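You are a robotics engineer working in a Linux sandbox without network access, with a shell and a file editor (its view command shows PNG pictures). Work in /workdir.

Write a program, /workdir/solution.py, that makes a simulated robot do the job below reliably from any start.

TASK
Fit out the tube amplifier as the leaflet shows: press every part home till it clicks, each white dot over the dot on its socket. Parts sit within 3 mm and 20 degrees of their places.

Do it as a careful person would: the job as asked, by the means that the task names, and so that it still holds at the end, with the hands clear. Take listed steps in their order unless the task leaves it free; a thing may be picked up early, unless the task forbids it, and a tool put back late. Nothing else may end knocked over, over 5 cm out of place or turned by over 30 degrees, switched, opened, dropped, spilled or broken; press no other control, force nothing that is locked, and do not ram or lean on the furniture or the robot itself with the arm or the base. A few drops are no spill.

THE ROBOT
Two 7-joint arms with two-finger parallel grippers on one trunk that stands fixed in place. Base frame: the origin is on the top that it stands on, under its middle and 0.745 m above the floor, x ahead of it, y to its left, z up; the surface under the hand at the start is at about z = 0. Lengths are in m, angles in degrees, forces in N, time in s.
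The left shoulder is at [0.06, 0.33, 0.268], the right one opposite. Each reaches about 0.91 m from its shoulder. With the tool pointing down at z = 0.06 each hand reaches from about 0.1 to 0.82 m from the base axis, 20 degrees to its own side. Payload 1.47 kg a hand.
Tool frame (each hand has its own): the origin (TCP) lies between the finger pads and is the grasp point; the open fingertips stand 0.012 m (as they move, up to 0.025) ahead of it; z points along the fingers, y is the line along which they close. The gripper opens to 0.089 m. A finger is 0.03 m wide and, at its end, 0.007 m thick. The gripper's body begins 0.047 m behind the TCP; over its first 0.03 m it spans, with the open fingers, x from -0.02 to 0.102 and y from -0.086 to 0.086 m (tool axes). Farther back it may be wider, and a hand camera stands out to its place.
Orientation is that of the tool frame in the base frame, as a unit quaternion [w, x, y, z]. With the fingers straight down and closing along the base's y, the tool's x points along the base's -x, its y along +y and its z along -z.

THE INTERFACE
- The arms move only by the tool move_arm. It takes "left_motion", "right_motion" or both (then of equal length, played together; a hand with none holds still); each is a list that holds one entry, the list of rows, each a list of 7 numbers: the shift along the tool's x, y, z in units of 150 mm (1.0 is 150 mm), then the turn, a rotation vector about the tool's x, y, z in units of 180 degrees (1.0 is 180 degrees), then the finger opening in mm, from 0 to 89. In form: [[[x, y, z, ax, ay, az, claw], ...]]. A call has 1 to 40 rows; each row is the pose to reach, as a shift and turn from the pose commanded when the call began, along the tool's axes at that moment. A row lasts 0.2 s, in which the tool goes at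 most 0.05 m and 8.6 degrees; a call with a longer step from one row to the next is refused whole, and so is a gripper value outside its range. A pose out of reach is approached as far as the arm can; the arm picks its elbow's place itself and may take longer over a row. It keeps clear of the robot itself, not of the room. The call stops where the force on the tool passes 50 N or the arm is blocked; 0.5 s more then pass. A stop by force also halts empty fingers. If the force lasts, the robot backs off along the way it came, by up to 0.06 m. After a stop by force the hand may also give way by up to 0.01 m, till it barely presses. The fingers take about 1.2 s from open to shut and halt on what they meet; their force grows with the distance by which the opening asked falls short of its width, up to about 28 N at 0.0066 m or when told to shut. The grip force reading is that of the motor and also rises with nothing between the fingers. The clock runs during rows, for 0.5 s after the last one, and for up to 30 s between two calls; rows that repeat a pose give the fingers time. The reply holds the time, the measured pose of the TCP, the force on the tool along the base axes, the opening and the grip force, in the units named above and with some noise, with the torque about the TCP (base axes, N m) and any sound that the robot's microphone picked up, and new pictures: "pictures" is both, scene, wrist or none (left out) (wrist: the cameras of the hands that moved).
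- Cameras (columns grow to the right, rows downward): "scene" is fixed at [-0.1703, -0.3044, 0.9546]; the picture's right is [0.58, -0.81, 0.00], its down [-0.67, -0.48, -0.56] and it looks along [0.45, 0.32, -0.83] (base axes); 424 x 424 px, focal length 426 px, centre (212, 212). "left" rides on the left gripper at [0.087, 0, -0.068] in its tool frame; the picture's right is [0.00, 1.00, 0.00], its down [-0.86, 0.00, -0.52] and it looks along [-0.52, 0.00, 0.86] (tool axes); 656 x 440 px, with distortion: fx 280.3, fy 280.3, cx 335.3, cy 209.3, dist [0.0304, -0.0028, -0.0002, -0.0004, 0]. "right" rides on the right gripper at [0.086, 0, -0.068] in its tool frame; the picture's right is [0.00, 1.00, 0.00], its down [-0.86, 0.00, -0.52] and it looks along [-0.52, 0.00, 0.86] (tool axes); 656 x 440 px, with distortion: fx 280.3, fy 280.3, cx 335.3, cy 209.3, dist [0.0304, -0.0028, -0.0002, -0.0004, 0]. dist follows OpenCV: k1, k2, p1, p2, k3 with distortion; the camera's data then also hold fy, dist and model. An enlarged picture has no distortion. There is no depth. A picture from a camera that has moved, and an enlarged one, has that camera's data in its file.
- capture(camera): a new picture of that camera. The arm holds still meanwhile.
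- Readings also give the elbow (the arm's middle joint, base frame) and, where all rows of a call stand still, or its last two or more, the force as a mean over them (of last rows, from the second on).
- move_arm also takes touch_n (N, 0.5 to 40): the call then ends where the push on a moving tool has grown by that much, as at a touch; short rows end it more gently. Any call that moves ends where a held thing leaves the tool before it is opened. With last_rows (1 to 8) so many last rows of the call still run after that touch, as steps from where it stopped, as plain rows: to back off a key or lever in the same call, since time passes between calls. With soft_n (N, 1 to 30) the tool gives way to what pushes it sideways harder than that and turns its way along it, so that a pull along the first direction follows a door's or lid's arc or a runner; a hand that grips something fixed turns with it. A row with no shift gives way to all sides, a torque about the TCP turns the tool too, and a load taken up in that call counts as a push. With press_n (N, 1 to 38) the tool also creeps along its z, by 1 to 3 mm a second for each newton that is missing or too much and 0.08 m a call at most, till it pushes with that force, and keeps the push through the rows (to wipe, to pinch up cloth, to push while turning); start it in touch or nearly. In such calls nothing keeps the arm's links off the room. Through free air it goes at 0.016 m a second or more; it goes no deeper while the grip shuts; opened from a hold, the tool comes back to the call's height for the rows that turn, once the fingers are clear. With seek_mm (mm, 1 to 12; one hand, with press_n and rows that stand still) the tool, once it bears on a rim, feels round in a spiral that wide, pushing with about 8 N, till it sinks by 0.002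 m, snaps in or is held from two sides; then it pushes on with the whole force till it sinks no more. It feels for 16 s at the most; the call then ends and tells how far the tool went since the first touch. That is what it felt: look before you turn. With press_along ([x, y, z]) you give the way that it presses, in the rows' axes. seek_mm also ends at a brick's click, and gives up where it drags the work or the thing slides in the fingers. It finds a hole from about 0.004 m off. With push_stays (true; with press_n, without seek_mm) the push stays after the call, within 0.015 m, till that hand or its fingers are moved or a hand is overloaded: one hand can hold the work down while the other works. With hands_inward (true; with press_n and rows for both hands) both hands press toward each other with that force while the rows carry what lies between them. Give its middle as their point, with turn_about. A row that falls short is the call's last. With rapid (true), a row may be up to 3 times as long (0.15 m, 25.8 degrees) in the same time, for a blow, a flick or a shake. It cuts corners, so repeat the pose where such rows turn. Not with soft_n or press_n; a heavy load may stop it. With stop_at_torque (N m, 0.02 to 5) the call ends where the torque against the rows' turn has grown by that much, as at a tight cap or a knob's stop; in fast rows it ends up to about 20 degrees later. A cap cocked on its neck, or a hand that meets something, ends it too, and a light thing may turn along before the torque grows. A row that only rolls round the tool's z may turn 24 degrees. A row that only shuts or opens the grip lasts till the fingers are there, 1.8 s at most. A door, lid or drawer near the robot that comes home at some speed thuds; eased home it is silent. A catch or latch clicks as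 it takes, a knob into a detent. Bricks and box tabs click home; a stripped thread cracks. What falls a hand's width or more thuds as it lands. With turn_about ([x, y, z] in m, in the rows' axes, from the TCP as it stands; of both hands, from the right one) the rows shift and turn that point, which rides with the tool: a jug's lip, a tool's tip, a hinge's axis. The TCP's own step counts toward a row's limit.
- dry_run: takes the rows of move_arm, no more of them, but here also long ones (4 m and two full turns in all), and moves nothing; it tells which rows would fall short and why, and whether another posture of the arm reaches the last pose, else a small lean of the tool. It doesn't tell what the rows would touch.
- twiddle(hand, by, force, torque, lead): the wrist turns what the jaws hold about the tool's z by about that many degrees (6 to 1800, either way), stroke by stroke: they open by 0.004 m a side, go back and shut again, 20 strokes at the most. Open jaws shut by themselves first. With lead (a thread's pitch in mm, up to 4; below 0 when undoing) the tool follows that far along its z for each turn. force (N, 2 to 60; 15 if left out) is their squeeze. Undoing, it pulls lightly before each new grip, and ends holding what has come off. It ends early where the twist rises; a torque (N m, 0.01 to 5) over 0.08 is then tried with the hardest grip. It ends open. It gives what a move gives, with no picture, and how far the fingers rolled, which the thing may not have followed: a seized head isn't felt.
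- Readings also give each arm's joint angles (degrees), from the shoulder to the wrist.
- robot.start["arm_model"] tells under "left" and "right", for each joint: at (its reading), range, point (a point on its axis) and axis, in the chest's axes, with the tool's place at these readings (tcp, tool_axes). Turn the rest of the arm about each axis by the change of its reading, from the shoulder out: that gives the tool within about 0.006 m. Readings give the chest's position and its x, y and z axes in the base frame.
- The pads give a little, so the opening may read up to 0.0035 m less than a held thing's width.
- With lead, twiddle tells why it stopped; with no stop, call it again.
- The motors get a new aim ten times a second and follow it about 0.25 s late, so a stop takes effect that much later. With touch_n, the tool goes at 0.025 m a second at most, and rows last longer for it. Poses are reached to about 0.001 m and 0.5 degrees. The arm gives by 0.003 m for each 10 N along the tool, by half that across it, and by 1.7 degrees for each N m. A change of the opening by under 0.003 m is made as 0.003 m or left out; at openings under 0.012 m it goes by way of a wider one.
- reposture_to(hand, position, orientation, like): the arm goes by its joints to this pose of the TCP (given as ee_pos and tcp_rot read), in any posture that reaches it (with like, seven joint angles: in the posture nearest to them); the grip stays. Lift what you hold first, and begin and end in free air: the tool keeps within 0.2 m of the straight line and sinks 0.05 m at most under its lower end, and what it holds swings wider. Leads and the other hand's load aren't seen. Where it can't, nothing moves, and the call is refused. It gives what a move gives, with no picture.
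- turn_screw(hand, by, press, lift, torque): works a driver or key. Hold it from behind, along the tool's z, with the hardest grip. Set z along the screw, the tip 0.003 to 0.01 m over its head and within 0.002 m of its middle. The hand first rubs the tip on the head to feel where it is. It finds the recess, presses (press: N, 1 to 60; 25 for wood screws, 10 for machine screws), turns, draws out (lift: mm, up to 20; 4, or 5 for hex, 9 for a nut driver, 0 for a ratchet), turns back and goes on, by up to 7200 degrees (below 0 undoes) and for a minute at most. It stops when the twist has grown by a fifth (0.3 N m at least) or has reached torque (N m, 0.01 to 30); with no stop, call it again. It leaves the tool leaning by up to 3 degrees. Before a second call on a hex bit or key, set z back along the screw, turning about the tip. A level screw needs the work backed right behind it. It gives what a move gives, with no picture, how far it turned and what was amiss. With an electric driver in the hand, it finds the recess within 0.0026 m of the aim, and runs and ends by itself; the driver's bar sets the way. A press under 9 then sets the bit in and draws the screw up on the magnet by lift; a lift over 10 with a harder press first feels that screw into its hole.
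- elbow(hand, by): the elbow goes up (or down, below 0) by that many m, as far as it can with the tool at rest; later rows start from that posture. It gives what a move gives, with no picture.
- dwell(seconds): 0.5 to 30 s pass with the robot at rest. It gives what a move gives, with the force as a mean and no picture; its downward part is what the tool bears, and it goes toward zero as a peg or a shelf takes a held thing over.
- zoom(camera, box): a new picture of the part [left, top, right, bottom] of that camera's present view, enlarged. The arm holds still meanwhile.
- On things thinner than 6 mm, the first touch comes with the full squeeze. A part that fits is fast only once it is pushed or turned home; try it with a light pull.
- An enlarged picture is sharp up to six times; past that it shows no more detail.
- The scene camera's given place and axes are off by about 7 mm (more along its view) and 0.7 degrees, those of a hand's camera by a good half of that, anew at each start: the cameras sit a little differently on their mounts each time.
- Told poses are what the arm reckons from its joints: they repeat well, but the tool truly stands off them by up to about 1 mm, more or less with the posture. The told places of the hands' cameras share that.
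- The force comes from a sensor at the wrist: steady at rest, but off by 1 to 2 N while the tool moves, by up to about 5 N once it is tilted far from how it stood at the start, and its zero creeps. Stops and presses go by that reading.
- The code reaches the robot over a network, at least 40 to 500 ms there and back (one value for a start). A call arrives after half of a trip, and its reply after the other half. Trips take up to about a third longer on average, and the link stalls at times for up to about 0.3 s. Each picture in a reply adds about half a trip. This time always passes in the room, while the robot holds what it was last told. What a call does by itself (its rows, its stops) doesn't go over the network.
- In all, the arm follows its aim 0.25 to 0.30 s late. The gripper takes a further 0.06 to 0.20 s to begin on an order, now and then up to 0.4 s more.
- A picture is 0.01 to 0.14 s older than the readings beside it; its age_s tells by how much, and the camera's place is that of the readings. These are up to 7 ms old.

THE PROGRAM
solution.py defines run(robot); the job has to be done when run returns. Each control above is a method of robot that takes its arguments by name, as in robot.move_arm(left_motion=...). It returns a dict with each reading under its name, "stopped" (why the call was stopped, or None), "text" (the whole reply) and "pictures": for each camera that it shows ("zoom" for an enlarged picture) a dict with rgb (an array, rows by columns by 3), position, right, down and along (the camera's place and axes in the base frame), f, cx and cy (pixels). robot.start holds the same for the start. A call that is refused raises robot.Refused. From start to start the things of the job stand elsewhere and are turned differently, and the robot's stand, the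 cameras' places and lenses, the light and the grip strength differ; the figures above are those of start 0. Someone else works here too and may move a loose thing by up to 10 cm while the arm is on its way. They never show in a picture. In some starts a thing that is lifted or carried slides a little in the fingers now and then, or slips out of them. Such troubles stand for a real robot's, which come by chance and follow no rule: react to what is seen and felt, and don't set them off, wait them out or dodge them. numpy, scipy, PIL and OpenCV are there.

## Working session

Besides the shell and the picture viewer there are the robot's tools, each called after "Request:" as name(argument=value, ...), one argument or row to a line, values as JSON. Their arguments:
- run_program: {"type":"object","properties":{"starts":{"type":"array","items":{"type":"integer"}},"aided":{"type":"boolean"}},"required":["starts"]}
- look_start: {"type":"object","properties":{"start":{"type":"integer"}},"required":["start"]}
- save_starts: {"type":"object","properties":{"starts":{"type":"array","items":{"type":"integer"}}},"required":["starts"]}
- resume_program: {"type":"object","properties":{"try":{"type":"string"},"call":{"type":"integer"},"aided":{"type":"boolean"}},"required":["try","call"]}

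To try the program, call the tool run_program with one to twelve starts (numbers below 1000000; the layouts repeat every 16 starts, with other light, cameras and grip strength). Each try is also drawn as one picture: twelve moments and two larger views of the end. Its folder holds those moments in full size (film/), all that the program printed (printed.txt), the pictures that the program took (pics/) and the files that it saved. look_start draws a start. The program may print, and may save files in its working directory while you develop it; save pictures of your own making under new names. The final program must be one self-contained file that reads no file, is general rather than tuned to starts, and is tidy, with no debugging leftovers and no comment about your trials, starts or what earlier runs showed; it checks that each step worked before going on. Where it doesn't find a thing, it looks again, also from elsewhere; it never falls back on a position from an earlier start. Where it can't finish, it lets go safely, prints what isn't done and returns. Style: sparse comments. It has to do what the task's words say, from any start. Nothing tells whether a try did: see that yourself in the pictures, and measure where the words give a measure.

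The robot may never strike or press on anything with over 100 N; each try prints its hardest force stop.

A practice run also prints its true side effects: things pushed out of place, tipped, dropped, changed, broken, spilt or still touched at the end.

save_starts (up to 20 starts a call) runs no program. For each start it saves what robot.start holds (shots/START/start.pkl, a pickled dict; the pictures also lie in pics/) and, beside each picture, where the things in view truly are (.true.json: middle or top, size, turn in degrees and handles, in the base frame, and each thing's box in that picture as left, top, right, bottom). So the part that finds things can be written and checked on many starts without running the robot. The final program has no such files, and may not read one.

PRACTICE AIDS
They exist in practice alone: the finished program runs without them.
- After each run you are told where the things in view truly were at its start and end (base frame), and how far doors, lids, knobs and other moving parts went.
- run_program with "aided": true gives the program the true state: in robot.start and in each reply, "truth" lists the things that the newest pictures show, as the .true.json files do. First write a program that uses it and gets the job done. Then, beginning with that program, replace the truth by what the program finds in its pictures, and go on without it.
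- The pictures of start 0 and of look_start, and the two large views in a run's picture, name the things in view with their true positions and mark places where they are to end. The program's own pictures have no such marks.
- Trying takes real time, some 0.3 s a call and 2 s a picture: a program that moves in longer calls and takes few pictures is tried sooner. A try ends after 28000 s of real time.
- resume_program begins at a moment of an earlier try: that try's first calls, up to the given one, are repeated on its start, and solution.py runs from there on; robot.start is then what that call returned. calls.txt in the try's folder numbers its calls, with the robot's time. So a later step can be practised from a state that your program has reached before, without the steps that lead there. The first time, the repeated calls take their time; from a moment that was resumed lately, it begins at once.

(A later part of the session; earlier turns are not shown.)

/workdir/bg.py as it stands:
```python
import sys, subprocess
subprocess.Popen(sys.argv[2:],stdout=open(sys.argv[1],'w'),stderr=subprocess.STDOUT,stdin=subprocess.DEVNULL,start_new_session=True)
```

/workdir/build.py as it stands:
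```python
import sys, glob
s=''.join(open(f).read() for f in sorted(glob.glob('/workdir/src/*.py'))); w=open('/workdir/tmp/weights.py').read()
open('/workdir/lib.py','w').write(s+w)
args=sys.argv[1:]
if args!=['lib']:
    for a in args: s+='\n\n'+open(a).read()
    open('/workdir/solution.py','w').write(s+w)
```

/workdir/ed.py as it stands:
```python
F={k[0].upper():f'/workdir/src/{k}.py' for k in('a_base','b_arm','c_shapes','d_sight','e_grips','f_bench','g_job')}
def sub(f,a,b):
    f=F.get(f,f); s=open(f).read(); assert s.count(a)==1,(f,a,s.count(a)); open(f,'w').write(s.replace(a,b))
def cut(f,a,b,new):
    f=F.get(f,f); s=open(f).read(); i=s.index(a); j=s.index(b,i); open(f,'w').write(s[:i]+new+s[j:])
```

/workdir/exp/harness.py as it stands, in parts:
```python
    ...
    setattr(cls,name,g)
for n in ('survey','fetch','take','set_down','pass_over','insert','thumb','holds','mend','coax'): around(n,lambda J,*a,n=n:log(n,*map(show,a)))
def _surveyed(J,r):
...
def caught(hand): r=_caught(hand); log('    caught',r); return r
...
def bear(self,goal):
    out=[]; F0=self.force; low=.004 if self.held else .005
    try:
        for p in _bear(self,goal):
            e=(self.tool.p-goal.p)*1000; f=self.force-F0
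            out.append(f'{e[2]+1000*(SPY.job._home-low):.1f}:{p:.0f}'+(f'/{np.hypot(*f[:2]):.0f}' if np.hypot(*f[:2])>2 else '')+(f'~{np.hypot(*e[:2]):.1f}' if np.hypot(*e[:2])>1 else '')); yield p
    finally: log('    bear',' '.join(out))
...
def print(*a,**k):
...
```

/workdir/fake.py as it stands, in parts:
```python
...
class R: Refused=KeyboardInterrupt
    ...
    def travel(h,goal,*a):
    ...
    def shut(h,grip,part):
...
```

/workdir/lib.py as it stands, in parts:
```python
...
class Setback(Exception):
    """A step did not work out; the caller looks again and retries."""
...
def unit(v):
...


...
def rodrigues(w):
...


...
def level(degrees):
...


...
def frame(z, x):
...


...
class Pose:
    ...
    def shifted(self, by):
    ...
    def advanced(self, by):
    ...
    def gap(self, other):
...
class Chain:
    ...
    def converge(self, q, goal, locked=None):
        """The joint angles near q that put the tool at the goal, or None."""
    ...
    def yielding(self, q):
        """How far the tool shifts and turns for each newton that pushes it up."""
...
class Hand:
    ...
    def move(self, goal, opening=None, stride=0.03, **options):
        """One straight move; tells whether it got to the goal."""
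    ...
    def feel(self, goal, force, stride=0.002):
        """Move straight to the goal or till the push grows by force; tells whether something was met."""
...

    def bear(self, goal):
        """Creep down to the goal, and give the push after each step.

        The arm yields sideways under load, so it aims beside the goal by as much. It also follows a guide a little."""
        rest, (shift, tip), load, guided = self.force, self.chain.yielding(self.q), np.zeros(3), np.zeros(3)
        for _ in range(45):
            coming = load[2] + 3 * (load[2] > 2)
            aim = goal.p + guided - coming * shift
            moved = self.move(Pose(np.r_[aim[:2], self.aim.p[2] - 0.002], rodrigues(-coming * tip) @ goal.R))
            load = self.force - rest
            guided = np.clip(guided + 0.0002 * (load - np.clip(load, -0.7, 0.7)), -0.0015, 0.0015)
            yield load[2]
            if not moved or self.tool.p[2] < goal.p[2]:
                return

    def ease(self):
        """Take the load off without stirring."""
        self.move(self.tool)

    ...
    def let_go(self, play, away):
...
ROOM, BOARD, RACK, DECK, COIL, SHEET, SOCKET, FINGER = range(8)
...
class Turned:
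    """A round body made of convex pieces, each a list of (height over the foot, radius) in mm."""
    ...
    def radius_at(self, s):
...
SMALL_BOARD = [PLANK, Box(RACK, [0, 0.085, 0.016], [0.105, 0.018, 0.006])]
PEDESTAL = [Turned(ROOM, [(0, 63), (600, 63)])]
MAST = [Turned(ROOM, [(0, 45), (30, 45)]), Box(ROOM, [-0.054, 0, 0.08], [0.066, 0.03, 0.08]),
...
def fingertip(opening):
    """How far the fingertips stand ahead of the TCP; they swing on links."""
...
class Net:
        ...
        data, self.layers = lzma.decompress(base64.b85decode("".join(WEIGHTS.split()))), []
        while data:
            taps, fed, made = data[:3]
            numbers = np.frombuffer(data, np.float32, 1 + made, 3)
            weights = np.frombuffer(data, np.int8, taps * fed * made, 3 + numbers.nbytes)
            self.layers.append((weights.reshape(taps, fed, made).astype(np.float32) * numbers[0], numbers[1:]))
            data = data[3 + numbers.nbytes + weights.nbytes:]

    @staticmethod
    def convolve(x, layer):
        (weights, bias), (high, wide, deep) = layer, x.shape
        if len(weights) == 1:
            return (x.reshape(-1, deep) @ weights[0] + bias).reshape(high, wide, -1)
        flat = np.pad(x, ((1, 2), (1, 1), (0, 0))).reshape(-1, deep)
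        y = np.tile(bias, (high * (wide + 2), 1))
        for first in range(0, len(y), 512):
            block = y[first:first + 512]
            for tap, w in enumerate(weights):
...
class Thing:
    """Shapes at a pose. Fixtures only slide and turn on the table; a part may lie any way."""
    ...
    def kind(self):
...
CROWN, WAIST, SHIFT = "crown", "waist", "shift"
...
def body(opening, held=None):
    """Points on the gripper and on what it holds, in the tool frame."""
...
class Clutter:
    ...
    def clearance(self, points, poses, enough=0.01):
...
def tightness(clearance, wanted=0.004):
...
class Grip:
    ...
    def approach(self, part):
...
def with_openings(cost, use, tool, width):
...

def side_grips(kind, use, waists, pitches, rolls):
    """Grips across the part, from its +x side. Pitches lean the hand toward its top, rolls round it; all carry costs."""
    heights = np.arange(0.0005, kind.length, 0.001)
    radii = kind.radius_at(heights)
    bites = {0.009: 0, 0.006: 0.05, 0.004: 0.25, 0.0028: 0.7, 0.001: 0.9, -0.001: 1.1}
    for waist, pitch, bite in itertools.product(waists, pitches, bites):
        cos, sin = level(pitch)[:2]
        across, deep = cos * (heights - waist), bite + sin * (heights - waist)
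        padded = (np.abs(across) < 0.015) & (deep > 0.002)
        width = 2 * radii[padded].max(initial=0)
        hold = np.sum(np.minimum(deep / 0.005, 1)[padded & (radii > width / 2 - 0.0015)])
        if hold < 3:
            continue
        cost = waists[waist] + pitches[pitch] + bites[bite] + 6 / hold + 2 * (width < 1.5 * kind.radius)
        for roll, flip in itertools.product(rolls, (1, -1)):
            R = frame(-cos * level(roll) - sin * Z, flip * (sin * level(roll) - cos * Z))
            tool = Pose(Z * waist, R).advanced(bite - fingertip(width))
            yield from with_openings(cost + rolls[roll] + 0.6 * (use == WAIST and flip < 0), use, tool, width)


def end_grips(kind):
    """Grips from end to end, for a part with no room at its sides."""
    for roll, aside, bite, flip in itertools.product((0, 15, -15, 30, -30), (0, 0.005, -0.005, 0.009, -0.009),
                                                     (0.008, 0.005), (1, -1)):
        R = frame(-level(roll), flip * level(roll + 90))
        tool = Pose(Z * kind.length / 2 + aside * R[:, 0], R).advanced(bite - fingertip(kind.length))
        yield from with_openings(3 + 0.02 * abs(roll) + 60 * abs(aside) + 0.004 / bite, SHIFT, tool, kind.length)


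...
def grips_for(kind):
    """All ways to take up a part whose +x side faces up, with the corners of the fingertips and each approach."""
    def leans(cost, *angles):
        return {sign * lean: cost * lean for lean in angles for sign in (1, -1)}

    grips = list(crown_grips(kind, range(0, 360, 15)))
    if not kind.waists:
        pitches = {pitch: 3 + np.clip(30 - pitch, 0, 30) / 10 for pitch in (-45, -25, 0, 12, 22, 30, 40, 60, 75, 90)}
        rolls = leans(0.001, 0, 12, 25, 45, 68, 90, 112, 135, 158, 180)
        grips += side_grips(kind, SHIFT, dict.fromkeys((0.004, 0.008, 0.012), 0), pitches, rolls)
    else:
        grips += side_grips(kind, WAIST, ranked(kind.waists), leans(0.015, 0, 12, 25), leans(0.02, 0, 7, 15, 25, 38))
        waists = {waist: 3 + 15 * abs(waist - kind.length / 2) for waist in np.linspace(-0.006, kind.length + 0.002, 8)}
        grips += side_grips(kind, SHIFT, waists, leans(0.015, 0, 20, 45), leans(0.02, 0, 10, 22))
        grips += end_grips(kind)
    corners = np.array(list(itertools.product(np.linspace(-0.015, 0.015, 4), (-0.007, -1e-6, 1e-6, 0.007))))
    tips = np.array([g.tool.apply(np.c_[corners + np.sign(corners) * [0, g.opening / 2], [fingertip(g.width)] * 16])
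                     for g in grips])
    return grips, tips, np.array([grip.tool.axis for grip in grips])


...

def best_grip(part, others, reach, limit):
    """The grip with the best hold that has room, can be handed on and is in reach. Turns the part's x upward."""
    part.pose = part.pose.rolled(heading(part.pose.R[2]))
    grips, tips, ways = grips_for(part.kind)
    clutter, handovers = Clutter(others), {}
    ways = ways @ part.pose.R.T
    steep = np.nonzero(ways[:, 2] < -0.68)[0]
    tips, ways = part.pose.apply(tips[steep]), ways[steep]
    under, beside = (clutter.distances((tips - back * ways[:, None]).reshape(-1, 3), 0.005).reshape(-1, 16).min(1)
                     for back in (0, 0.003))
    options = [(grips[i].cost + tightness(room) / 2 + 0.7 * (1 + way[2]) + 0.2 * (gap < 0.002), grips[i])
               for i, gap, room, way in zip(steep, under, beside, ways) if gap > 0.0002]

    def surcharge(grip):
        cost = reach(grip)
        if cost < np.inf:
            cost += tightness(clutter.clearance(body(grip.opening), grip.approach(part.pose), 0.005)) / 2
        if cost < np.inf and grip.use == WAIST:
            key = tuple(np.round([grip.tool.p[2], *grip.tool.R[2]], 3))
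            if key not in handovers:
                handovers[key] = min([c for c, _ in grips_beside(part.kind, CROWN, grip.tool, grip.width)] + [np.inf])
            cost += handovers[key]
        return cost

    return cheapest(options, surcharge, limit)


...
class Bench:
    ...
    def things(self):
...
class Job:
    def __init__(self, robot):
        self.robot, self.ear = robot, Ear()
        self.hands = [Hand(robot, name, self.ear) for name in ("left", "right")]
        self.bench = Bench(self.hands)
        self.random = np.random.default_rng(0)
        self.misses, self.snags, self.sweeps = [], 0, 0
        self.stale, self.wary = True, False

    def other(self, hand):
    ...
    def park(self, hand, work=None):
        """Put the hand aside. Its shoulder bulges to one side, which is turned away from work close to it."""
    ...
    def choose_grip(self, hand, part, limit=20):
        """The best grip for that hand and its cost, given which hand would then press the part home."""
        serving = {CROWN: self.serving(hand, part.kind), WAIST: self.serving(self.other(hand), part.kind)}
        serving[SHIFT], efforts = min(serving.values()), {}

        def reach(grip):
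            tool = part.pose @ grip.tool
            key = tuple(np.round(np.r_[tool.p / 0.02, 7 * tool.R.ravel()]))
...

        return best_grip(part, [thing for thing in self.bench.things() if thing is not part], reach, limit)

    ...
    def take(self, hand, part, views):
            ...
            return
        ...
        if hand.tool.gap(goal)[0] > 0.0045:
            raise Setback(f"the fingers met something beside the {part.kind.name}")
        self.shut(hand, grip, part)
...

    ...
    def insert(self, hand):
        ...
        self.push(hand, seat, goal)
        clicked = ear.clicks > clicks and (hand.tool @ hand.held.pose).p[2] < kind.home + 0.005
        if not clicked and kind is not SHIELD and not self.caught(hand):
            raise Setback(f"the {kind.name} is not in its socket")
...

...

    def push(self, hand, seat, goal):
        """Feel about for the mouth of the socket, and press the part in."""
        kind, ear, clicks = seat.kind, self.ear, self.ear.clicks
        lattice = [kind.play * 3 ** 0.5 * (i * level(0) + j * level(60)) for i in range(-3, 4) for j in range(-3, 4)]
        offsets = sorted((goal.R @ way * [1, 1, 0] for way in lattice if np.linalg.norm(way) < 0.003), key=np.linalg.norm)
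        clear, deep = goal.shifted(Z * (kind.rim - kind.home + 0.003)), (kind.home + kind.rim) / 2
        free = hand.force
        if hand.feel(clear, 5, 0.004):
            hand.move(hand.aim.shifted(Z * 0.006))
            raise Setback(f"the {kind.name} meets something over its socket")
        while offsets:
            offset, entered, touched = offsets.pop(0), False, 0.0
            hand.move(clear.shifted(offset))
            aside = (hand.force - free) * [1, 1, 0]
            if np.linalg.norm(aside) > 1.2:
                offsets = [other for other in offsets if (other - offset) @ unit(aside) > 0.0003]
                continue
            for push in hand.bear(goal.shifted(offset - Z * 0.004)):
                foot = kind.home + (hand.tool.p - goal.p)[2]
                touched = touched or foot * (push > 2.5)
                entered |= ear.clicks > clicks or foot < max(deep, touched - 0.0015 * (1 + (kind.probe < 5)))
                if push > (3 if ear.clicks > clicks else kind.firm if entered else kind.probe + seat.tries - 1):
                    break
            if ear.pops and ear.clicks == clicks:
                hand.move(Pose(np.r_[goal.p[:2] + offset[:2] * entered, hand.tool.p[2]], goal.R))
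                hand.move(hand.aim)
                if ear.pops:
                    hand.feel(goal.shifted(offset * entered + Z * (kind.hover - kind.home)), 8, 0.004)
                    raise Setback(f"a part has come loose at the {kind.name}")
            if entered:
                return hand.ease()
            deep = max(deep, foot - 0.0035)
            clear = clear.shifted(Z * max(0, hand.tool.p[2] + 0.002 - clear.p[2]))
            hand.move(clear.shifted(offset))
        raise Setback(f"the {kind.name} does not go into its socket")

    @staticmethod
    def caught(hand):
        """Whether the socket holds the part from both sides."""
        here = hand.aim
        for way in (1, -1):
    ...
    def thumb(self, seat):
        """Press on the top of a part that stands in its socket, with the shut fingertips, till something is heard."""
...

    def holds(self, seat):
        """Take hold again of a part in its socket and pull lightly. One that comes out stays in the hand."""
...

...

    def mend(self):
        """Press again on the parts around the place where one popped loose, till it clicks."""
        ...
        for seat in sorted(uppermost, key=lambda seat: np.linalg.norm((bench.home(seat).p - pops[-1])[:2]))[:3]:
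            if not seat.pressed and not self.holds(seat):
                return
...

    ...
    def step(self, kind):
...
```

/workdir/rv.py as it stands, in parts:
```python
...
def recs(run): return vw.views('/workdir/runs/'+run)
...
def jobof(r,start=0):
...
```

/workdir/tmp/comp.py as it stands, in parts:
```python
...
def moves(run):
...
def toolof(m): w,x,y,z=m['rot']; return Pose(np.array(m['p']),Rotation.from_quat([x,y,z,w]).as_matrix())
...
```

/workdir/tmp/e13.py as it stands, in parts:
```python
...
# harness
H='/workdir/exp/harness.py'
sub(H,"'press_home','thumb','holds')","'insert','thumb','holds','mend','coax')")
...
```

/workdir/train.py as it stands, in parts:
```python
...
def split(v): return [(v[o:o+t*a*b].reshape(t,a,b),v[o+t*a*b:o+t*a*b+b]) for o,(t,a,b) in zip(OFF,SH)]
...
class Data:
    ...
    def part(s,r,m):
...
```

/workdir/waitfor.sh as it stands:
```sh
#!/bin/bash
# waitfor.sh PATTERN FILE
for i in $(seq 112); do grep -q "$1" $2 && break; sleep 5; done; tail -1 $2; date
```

View /workdir/tmp/o.png

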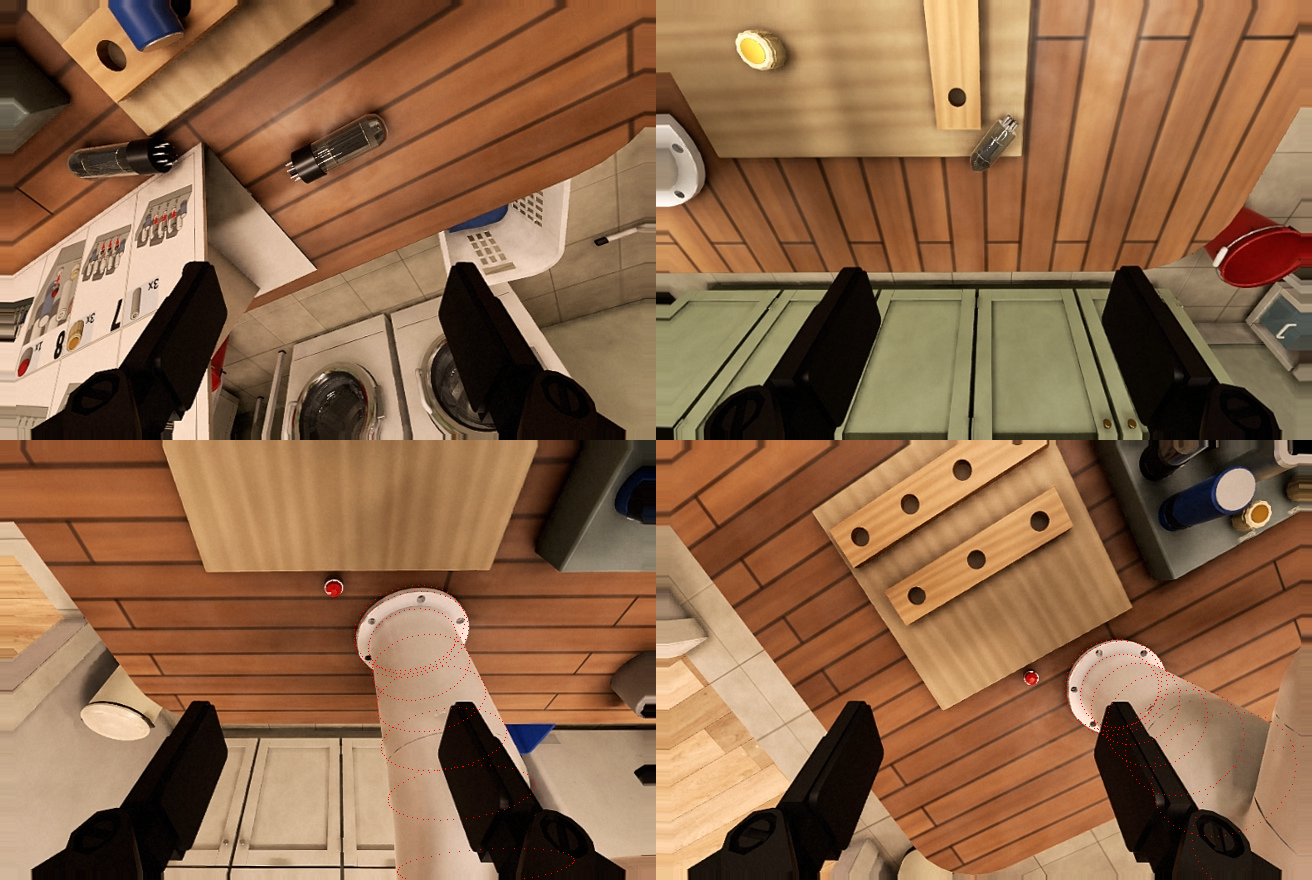

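```bash
cd /workdir; export OMP_NUM_THREADS=1; python3 - <<'EOF'
from ed import *
sub('C','PEDESTAL = [Turned(ROOM, [(0, 63), (600, 63)])]','PEDESTAL = [Turned(ROOM, [(0, 63), (11, 63), (12, 50), (130, 50), (150, 63), (600, 63)])]')
EOF
python3 build.py lib; python3 tmp/j12.py | tail -n +2; cat fake.py
```

```text
[129.1 417.2   9. ] 0.0 62.20600520588148
4.4 30 175 -5 -0.2 [0.1 0.6 0.1] [-25. -22.   0. 178. -18.  52. -15.]
4.4 30 175 175 -0.2 [0.6 1.1 0.3] [-25. -22.   0. 178. -18.  52. 165.]
4.2 50 -49 -49 -1.1 [1.2 3.4 0.4] [ -11.   -6.  -93.  168.   20.   58. -168.]
3.9 30 175 -5 -1.1 [0.1 0.7 0.1] [-25. -22.   0. 178. -18.  52. -15.]
3.9 30 175 175 -1.1 [0.6 1.1 0.3] [-25. -22.   0. 178. -18.  52. 165.]
5.3 30 175 -5 -1.2 [0.1 0.6 0.1] [-24. -23.   0. 178. -18.  53. -15.]
5.3 30 175 175 -1.2 [0.6 1.1 0.3] [-24. -23.   0. 178. -18.  53. 165.]
4.3 30 175 -5 -1.4 [0.1 0.6 0.1] [-25. -21.   0. 178. -18.  52. -14.]
4.3 30 175 175 -1.4 [0.6 1.1 0.3] [-25. -21.   0. 178. -18.  52. 166.]
4.2 50 175 175 -1.6 [2.2 1.7 0.5] [ 40.   8. -54. 162. -11.  61. 168.]
5.0 30 175 -5 -1.8 [0.1 0.6 0.1] [-24. -21.   0. 178. -18.  52. -14.]
5.0 30 175 175 -1.8 [0.6 1.1 0.3] [-24. -21.   0. 178. -18.  52. 166.]
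12
"""kinematic stand-in: python3 fake.py layouts..."""
import sys, time, traceback; sys.path.insert(0,'/workdir')
from raster import layout, loadc, RUNS
from lib import *; import lib, pickle
np.set_printoptions(precision=2,suppress=True,linewidth=170)
class R: Refused=KeyboardInterrupt
def play(k,verbose):
    rb=R(); rb.start=pickle.load(open(f'/workdir/shots/{k}/start.pkl','rb')); J=Job(rb); fx,parts=layout(k); out=[]
    def survey(): J.sweep(); J.stale=False; out.append('SURVEY')
    import signal; signal.signal(signal.SIGALRM,lambda *a:1/0); signal.alarm(150)
    J.bench.fixtures=[Thing(CHASSIS,loadc(RUNS[k])['C'])]+[Thing(s,P) for s,P in fx]; J.bench.loose=[Thing([kd],P) for kd,P in parts]
    J.survey=survey; J.recheck=J.confirm=lambda *a:0; J.bench.update=lambda *a:0
    def measure(h,v): h.sure=True; h.held.keyed=True; h.held.pose=h.held.pose if not h.held.kind.dot or getattr(h.held,'r',0) else h.held.pose.rolled(0); h.held.r=1
    J.measure=measure
    def push(h,seat,goal):
        h.move(goal); J.ear.clicks+=1; out.append(f'>{h.name[0]}{J.best_seat(h,h.held,h.width)[0]:.1f}')
    J.push=push
    for n in ('pass_over','set_down','coax'):
        def g(*a,f=getattr(J,n),n=n): out.append(n[:3]); return f(*a)
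        setattr(J,n,g)
    tv=J.travel
    def travel(h,goal,*a):
        try: tv(h,goal,*a)
        except Setback: out.append(f'[{sys._getframe(1).f_code.co_name} {h.aim.p} q{np.degrees(h.q).round()} -> {goal.p} {np.degrees(h.chain.solve(goal)).round()}]'); raise
    J.travel=travel; sh=J.shut
    def shut(h,grip,part):
        h.fake=grip.width-.0005
        if part in J.bench.loose: out.append(f'| {part.kind.name[:3]} {h.name[0]}{grip.use[0].upper()}{J.choose_grip(h,part)[0]:.1f}'+(f'@{angle(h.tool.axis,-Z):.0f}' if angle(h.tool.axis,-Z)>20 else ''))
        sh(h,grip,part)
    J.shut=shut
    sd=J.set_down
    def set_down(h):
        n=len(J.bench.loose); sd(h); p=J.bench.loose[-1]; out.append(f't{p.tilt:.0f}')
        up=not p.kind.waists and p.tilt<45 or p.tilt<10; low=.01 if J.bench.floors()(p.middle[None]+.05*X)!=0 else 0
        a=Z if up else unit(p.pose.axis*[1,1,0]); m=p.middle*[1,1,0]+Z*(.01+(p.kind.length/2 if up else p.kind.radius)); p.pose=along(m-a*p.kind.length/2,a)
    J.set_down=set_down
    def hm(h,goal,opening=None,stride=.03,**o):
        q=h.chain.follow(h.q,between(h.aim,goal))
        if q is None or h.chain.strain(q)==np.inf: out.append('!short'); return False
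        h.q=q; h.aim=h.tool=goal
        if o.get('touch_n')==3: return False
        if opening is not None: h.asked=opening; h.width=opening or getattr(h,'fake',0)
        return True
    def sw(h,goal,posture): h.q=posture; h.aim=h.tool=goal; return True
    Hand.move=hm; Hand.swing_to=sw; Hand.capture=lambda h:V(); lib.print=lambda s:out.append('**'+s[9:])
    def fit(things,*a,**k):
        for t in things: t.matched=t.seen=100
    lib.fit=fit; t=time.process_time()
    try:
        for kind in KINDS: J.fit_all(kind)
        J.clear_hands()
    except Exception: out.append(traceback.format_exc()[-600:])
    print(k,sum(s.filled for s in J.bench.seats),f'cpu {time.process_time()-t:.0f}',' '.join(out)[:1300] if verbose else ' '.join(o for o in (' '.join(out)).split('|') if '*' in o or '!' in o or 'set' in o or re.search(r'[a-zA-Z][4-9]\.|[a-zA-Z]1\d\.',o))[:900],flush=True)
class V:
    def within(s,p): return s
    def project(s,p): return np.zeros(2)
for k in map(int,sys.argv[1:]): play(k,0)
```

```bash
cd /workdir; export OMP_NUM_THREADS=1; python3 - <<'EOF'
from ed import *
cut('E','def side_grips','def end_grips','''def side_grips(kind, use, waists, pitches, rolls, asides=(0,)):
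    """Grips across the part, from its +x side. Pitches lean the hand toward its top, rolls round it; all carry costs.
    Asides set the part off the middle of the pads."""
    heights = np.arange(0.0005, kind.length, 0.001)
    radii = kind.radius_at(heights)
    bites = {0.009: 0, 0.006: 0.05, 0.004: 0.25, 0.0028: 0.7, 0.001: 0.9, -0.001: 1.1}
    for waist, pitch, bite, aside in itertools.product(waists, pitches, bites, asides):
        cos, sin = level(pitch)[:2]
        across, deep = aside + cos * (heights - waist), bite + sin * (heights - waist)
        padded = (np.abs(across) < 0.015) & (deep > 0.002)
        width = 2 * radii[padded].max(initial=0)
        hold = np.sum(np.minimum(deep / 0.005, 1)[padded & (radii > width / 2 - 0.0015)])
        if hold < 3:
            continue
        cost = waists[waist] + pitches[pitch] + bites[bite] + 40 * abs(aside) + 6 / hold + 2 * (width < 1.5 * kind.radius)
        for roll, flip in itertools.product(rolls, (1, -1)):
            edge = sin * level(roll) - cos * Z
            R = frame(-cos * level(roll) - sin * Z, flip * edge)
            tool = Pose(Z * waist + aside * edge, R).advanced(bite - fingertip(width))
            yield from with_openings(cost + rolls[roll] + 0.6 * (use == WAIST and flip < 0), use, tool, width)


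''')
sub('E',"side_grips(kind, SHIFT, dict.fromkeys((0.004, 0.008, 0.012), 0), pitches, rolls)","side_grips(kind, SHIFT, {0.008: 0}, pitches, rolls, (0, 0.004, -0.004, 0.009, -0.009))")
EOF
python3 build.py lib; python3 tmp/j12.py | tail -n +2 | head -12
```

```text
[129.1 417.2   9. ] 0.0 62.20600520588148
5.4 30 175 -5 5.3 [0.1 0.8 0.1] [-25. -25.   0. 179. -18.  54. -16.]
5.4 30 175 175 5.3 [0.5 1.2 0.3] [-25. -25.   0. 179. -18.  54. 164.]
4.7 30 175 -5 4.7 [0.1 0.8 0.1] [-25. -25.   0. 179. -18.  54. -16.]
4.7 30 175 175 4.7 [0.5 1.2 0.3] [-25. -25.   0. 179. -18.  54. 164.]
4.2 30 175 -5 3.0 [0.1 0.8 0.1] [-26. -24.   0. 179. -18.  53. -16.]
4.2 30 175 175 3.0 [0.5 1.2 0.3] [-26. -24.   0. 179. -18.  53. 164.]
5.4 50 175 175 1.7 [2.7 2.  0.5] [ 48.   7. -63. 163. -12.  62. 168.]
4.6 50 175 175 1.6 [2.7 2.  0.5] [ 48.   7. -63. 163. -12.  62. 168.]
4.1 50 175 175 1.5 [2.6 2.  0.5] [ 47.   7. -62. 163. -12.  61. 168.]
4.2 30 -162 18 0.9 [0.1 0.4 0.1] [-36. -20.   0. 176. -11.  53.  -9.]
4.7 30 -162 18 0.8 [0.1 0.3 0.1] [-36. -20.   0. 175. -11.  54.  -9.]
```

```bash
cd /workdir; export OMP_NUM_THREADS=1; python3 - <<'EOF'
import sys; sys.path.insert(0,'tmp')
from rv import *
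from comp import moves,toolof
import glob
J=jobof(list(recs('034_start140'))[50],140); print(np.degrees(J.hands[0].chain.low),np.degrees(J.hands[0].chain.high))
rows=[]
for d in sorted(glob.glob('runs/03[34]_*')):
    run=d.split('/')[-1]
    for m in moves(run):
        if m['q'][3]>177:
            h=J.hands[m['hand']=='right']; G=Pose(*m['goal']); q=h.chain.converge(np.radians(m['q']),G)
            rows.append((round(m['q'][3],1),round(np.degrees(q[3]),1) if q is not None else 0,round(1000*toolof(m).gap(G)[0],1),run[-3:],m['n'],(m['stopped'] or '')[18:60]))
rows.sort(key=lambda r:-r[1])
for r in rows[:28]: print(*r)
print(len(rows),max(r[0] for r in rows))
EOF
```

```text
[-175. -116. -175.   -3. -175.  -95. -175.] [175. 118. 175. 181. 175. 178. 175.]
181.2 186.9 82.6 105 234 
181.1 182.3 77.8 105 813 
181.2 181.2 0.5 130 1034 
181.2 181.2 0.4 130 1035 
181.0 181.0 0.6 105 421 
181.0 181.0 0.6 105 422 
180.8 181.0 0.4 t97 120 
180.8 181.0 0.4 t97 121 
181.0 181.0 0.4 130 1033 
180.8 180.8 0.5 110 292 
180.8 180.8 0.4 110 293 
180.8 180.8 0.7 110 858 
180.8 180.8 0.5 110 859 
180.7 180.7 0.3 105 814 
180.6 180.6 0.3 105 536 
180.6 180.6 0.4 105 537 
180.6 180.6 0.8 t97 427 
181.2 180.4 69.9 t97 426 
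180.3 180.3 0.4 130 1036 
179.8 179.8 0.6 109 606 
179.8 179.8 0.6 109 607 
179.8 179.8 0.8 110 288 
179.8 179.8 0.5 130 1399 
179.7 179.7 0.7 109 605 
179.7 179.7 0.5 130 1398 
179.6 179.6 0.8 t97 116 
179.6 179.6 0.5 t99 538 
179.6 179.6 0.4 t99 539 
136 181.2
```

```bash
cd /workdir; for s in 132 137; do echo == $s; n=$(grep -n "thumb ('knob'" runs/034_start$s/log.txt | head -1 | cut -d: -f1); sed -n "$((n-22)),$((n+14))p" runs/034_start$s/log.txt | cut -c1-190; done; tail -1 tmp/net7.log
```

```text
== 132
== 137
[1292 1871s]     bear 59.9:0 59.3:3 59.3:4 59.3:8
[1298 1876s]     bear 59.1:0 59.0:3 59.0:4/2 59.0:8
[1299 1877s]     pushed knob FAIL clicks 0 F [-0.6  0.  -0.6] off base [-1.4  1.3] tool [1.1 1.6] z 12.1
[1299 1877s]     home true-est [-3.1  0.6 16. ] tilt 89 0 yaw -42.0 -90
[1299 1877s] ** Setback: the knob does not go into its socket
[1300 1879s] set_down right
[1309 1898s] fetch knob
[1317 1908s]     recheck [(np.float64(0.77), 93, np.float64(1.8)), (np.float64(0.99), 357, np.float64(0.1)), (np.float64(0.0), 0, np.float64(0.0))]
[1317 1908s] take right [ 342. -261.   19.] 
[1323 1918s]     grip right crown cost 0.0 lean 0 w 24.6 open 41 F [-0.7  0.  -0.1]
[1323 1918s]     before true-est [0.2 0.9 3.5] tilt 87 0 yaw 125.0 -50
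[1324 1919s]     width 26.1 force [-0.8  0.   0. ]
[1325 1921s] insert right
[1332 1935s]     recheck [(np.float64(0.92), 390, np.float64(1.9))]
[1335 1938s]     seat right (-0.055, -0.082) try 3 tool x -170 chassis -90 lean 0.0
[1335 1938s]     hover true-est [-0.5 -0.3  3.9] tilt 88 0 yaw -145.0 40
[1342 1946s]     bear 59.3:1 59.3:4/2 59.3:5/2 59.3:9
[1348 1951s]     bear 59.8:1 59.8:4 59.4:5/3 59.4:9
[1370 1971s]     bear 59.1:0 57.9:2 57.1:3 56.1:5/3~2.2 54.7:6/3~3.1 53.9:8/3~4.0 52.6:10/4~4.8 51.6:10/4~5.6 45.6:5/4~6.6 45.3:10/8~5.9 45.3:11/6~5.9 45.4:14/6~5.9 45.3:17/8~5.9 45.3:18/5~5
[1371 1972s]     pushed knob None clicks 0 F [-1.8 -0.4  0.8] off base [-6.2 -3.3] tool [ 6.7 -2.2] z -3.2
[1371 1972s]     home true-est [-14.3  -5.3   0. ] tilt 90 0 yaw -170.0 -90
[1375 1977s]     caught True
[1377 1980s] thumb ('knob', (-0.055, -0.082))
[1401 2005s]     bear 53.0:0 52.4:2 52.2:4 52.1:6 52.3:9 52.2:11 52.2:14 52.2:17 52.1:20 52.0:22 52.1:24 52.0:28 51.9:29 51.9:33 51.6:35~1.1 51.6:38~1.1 51.6:41~1.1 51.5:43~1.1 51.5:46~1.2
[1403 2007s]     home true-est [-14.3  -5.3   0. ] tilt 87 0 yaw -175.0 -90
[1403 2007s] holds ('knob', (-0.055, -0.082))
[1408 2016s]     grip right crown cost 0.0 lean 1 w 17.2 open 41 F [-0.5 -0.2 -0.2]
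[1408 2016s]     before true-est [-14.3  -5.3   0. ] tilt 87 0 yaw -175.0 -90
[1409 2017s]     width 16.8 force [-0.4  0.4  0.6]
[1410 2019s] ** Setback: the knob did not click
[1411 2022s] insert right
[1419 2035s]     seat right (-0.055, -0.082) try 4 tool x -139 chassis -90 lean 0.4
[1419 2035s]     hover true-est [-12.  -10.    0.4] tilt 90 0 yaw -139.0 -60
[1440 2055s]     bear 59.2:0 57.3:-0 55.1:0 53.2:0 51.3:-0 49.8:0 48.5:2 48.5:5 48.5:6/2 48.5:10 48.5:12/2 48.5:15 48.5:18 48.5:21 48.5:23 48.5:26 48.5:28 48.4:32 48.3:34
[1441 2056s]     pushed knob None clicks 0 F [-0.7 -0.3 -0.3] off base [ 0.4 -0.2] tool [-0.2 -0.4] z -0.1
[1441 2056s]     home true-est [-10.8 -10.2   0. ] tilt 89 0 yaw -141.0 -90
[1445 2062s]     caught True
50500 [0.5775 0.1471 0.1275 0.1036] 8638sed: invalid option -- '2'
Usage: sed [OPTION]... {script-only-if-no-other-script} [input-file]...

  -n, --quiet, --silent
                 suppress automatic printing of pattern space
      --debug
                 annotate program execution
  -e script, --expression=script
                 add the script to the commands to be executed
  -f script-file, --file=script-file
                 add the contents of script-file to the commands to be executed
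  --follow-symlinks
                 follow symlinks when processing in place
  -i[SUFFIX], --in-place[=SUFFIX]
                 edit files in place (makes backup if SUFFIX supplied)
  -l N, --line-length=N
                 specify the desired line-wrap length for the 'l' command
  --posix
                 disable all GNU extensions.
  -E, -r, --regexp-extended
                 use extended regular expressions in the script
                 (for portability use POSIX -E).
  -s, --separate
                 consider files as separate rather than as a single,
                 continuous long stream.
      --sandbox
                 operate in sandbox mode (disable e/r/w commands).
  -u, --unbuffered
                 load minimal amounts of data from the input files and flush
                 the output buffers more often
  -z, --null-data
                 separate lines by NUL characters
      --help     display this help and exit
      --version  output version information and exit

If no -e, --expression, -f, or --file option is given, then the first
non-option argument is taken as the sed script to interpret.  All
remaining arguments are names of input files; if no input files are
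specified, then the standard input is read.

GNU sed home page: <https://www.gnu.org/software/sed/>.
General help using GNU software: <https://www.gnu.org/gethelp/>.
```

```bash
cd /workdir; export OMP_NUM_THREADS=1; python3 - <<'EOF'
from ed import *
cut('B','    def bear(self, goal):','    def ease(self):','''    def bear(self, goal):
        """Creep straight down or up to the goal, and give the resistance after each step.

        The arm yields sideways under load, so it aims beside the goal by as much. It also follows a guide a little."""
        rest, (shift, tip), load, guided = self.force, self.chain.yielding(self.q), np.zeros(3), np.zeros(3)
        way = np.sign(goal.p[2] - self.tool.p[2])
        for _ in range(45):
            coming = load[2] - 3 * way * (abs(load[2]) > 2)
            aim = goal.p + guided - coming * shift
            moved = self.move(Pose(np.r_[aim[:2], self.aim.p[2] + 0.002 * way], rodrigues(-coming * tip) @ goal.R))
            load = self.force - rest
            guided = np.clip(guided + 0.0002 * (load - np.clip(load, -0.7, 0.7)), -0.0015, 0.0015)
            yield -way * load[2]
            if not moved or way * (self.tool.p[2] - goal.p[2]) > 0:
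                return

''')
cut('G','    def push(self, hand, seat, goal):','    @staticmethod\n    def caught','''    def push(self, hand, seat, goal):
        """Feel about for the mouth of the socket, and press the part in."""
        kind, ear, clicks, free = seat.kind, self.ear, self.ear.clicks, hand.force
        lattice = [kind.play * 3 ** 0.5 * (i * level(0) + j * level(60)) for i in range(-3, 4) for j in range(-3, 4)]
        offsets = sorted((goal.R @ way * [1, 1, 0] for way in lattice if np.linalg.norm(way) < 0.003), key=np.linalg.norm)
        rim = kind.rim - kind.home
        clear, deep, first = rim + (0.008 if kind.waists else 0.003), rim / 2, True
        if hand.feel(goal.shifted(Z * clear), 5, 0.004):
            hand.move(hand.aim.shifted(Z * 0.006))
            raise Setback(f"the {kind.name} meets something over its socket")
        while offsets:
            offset = offsets.pop(0)
            aim = goal.shifted(offset)
            hand.move(aim.shifted(Z * clear))
            aside = (hand.force - free) * [1, 1, 0]
            if np.linalg.norm(aside) > 1.2:
                offsets = [other for other in offsets if (other - offset) @ unit(aside) > 0.0003]
                continue
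            entered = self.sink(hand, seat, aim, deep)
            over = hand.tool.p[2] - goal.p[2]
            if first and not entered and over < rim - 0.001:
                hand.ease()
                entered = self.caught(hand) and self.sink(hand, seat, aim, rim)
            if ear.pops and ear.clicks == clicks:
                back = aim if entered else goal
                hand.move(back.shifted(Z * over))
                hand.move(hand.aim)
                if ear.pops:
                    hand.feel(back.shifted(Z * (kind.hover - kind.home)), 8, 0.004)
                    raise Setback(f"a part has come loose at the {kind.name}")
            if entered:
                return hand.ease()
            clear, deep, first = max(rim + 0.003 if first else clear, over + 0.002), max(deep, over - 0.0035), False
            hand.move(aim.shifted(Z * clear))
        raise Setback(f"the {kind.name} does not go into its socket")

    def sink(self, hand, seat, goal, deep):
        """Bear down on the socket, firmly once the part gives way or is less than deep over its goal; tells which."""
        kind, clicks, entered, touched = seat.kind, self.ear.clicks, False, None
        for push in hand.bear(goal.shifted(-Z * 0.005)):
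            off, clicked = hand.tool.p - goal.p, self.ear.clicks > clicks
            if push > 2.5 and touched is None:
                touched, deep = off[2], max(deep, off[2] - (0.003 if kind.probe < 5 else 0.0015))
            entered |= clicked or off[2] < deep
            if not clicked and np.linalg.norm(off[:2]) > 0.004:
                hand.ease()
                hand.feel(hand.aim.shifted(Z * (kind.hover - kind.home)), 8, 0.004)
                raise Setback(f"the {kind.name} slides off its socket")
            if push > (3 if clicked else kind.firm if entered else kind.probe + seat.tries - 1):
                break
        return entered

''')
sub('G','''        clicked = ear.clicks > clicks and (hand.tool @ hand.held.pose).p[2] < kind.home + 0.005
''','''        clicked = ear.clicks > clicks
''')
cut('G','    def holds(self, seat):','    def mend(self):','''    def pull_out(self, seat):
        """Take hold again of a part in its socket and pull; tells whether it came out, and is now in the hand."""
        hand, kind, home = seat.hand, seat.kind, self.bench.home(seat)
        tool, clear = home @ seat.grip.tool, Z * (kind.length - kind.reach + 0.025)
        self.park(self.other(hand), home.p)
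        self.travel(hand, tool.shifted(clear), seat.grip.width + 0.008)
        hand.feel(tool, 5, 0.004)
        self.shut(hand, seat.grip, Thing([kind], home))
        seat.filled = any(pull > 18 for pull in hand.bear(tool.shifted(Z * (kind.rim - kind.home + 0.003))))
        hand.ease()
        if seat.filled:
            hand.let_go(0.008, clear)
        else:
            hand.sure = False
            hand.feel(hand.aim.shifted(Z * (kind.hover - kind.rim)), 8, 0.004)
        return not seat.filled

    def press(self, seat):
        """Press home a part that has not clicked yet. One that still does not is taken out, to be put in afresh."""
        ear, clicks = self.ear, self.ear.clicks
        self.thumb(seat)
        seat.clicked, pops = ear.clicks > clicks, len(ear.pops)
        if not seat.clicked and seat.tries < 5 and self.pull_out(seat):
            del ear.pops[pops:]
            raise Setback(f"the {seat.kind.name} did not click")
        seat.pressed = True

''')
sub('G',"            if not seat.pressed and not self.holds(seat):","            if not seat.pressed and self.pull_out(seat):")
# escalating margins
sub('E','def best_grip(part, others, reach, limit):','def best_grip(part, others, reach, caution, limit):')
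sub('E',"""            cost += tightness(clutter.clearance(body(grip.opening), grip.approach(part.pose), 0.005)) / 2""",
"""            room = clutter.clearance(body(grip.opening), grip.approach(part.pose), 0.004 * caution)
            cost += tightness(room, 0.004 * caution) * caution / 2""")
sub('G',"""        return best_grip(part, [thing for thing in self.bench.things() if thing is not part], reach, limit)""",
"""        caution = 1 + min(2, sum(np.linalg.norm(bump - part.middle) < 0.04 for bump in self.bumps))
        return best_grip(part, [thing for thing in self.bench.things() if thing is not part], reach, caution, limit)""")
sub('G',"        self.misses, self.snags, self.sweeps = [], 0, 0","        self.misses, self.bumps, self.snags, self.sweeps = [], [], 0, 0")
sub('G',"""            raise Setback(f"the fingers met something""","""            self.bumps.append(part.middle)
            raise Setback(f"the fingers met something""")
sub('exp/harness.py',"'thumb','holds','mend'","'thumb','pull_out','mend'")
sub('exp/harness.py',"low=.004 if self.held else .005","low=.005 if goal.p[2]<self.tool.p[2] else -.011")
EOF
python3 build.py lib; python3 bg.py tmp/fake.log python3 fake.py 0 1 2 3 4 5 6 7 8 9 10 11 12 13 14 15; ./waitfor.sh '^15 ' tmp/fake.log; cat tmp/fake.log | cut -c1-500
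```

```text
9 17 cpu 42  pow lS5.1 set t90   kno lS5.6 set t28   pil lC4.3 >l3.0
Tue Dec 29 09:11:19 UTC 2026
0 17 cpu 60  kno rS4.8 set t0   pil lS7.2 set t0 
1 17 cpu 39  sma lS4.4 set t90   sma rS7.4 set t90   kno rS4.7@26 set t20   pil lS4.6 set t0 
2 17 cpu 50  cap lS4.4 set t90   kno rS4.6@27 set t20 
3 17 cpu 45  sma rS3.7 set t90   sma rS3.7 set t90   kno rS4.6@27 set t20   kno lS5.4 set t28   pil lS5.4@30 set t20 
4 17 cpu 71  rec lW4.3@23 pas pas pas >r3.0   cap lW4.5@26 pas >r3.6   sma rS6.9 set t90   kno lS4.7@27 set t20   kno rS7.5@30 set t0   kno rC2.6 >r5.9   pil lS9.2 set t0   pil rC4.5 >r6.3
5 17 cpu 50  sma lW4.2 pas >r3.0   pil lS4.8 set t0 
6 17 cpu 45  sma lS4.6 set t90   kno rS4.6@30 set t0   kno rS7.6@30 set t0   pil lS7.9@30 set t0 
7 17 cpu 62  pow lW4.2@25 pas >r3.0   cap rW8.8@25 pas >l3.2   sma lS4.5 set t90   kno rS4.8@30 set t0 
8 17 cpu 76  pow rW6.4@28 pas >l3.0   sma rS4.9 set t90   sma rS20.0@22 set t90   shi rW4.0@25 pas >l3.0   kno rS4.7 set t0   kno rS7.6@30 set t0   kno rS7.6@30 set t0 
9 17 cpu 42  pow lS5.1 set t90   kno lS5.6 set t28   pil lC4.3 >l3.0
```

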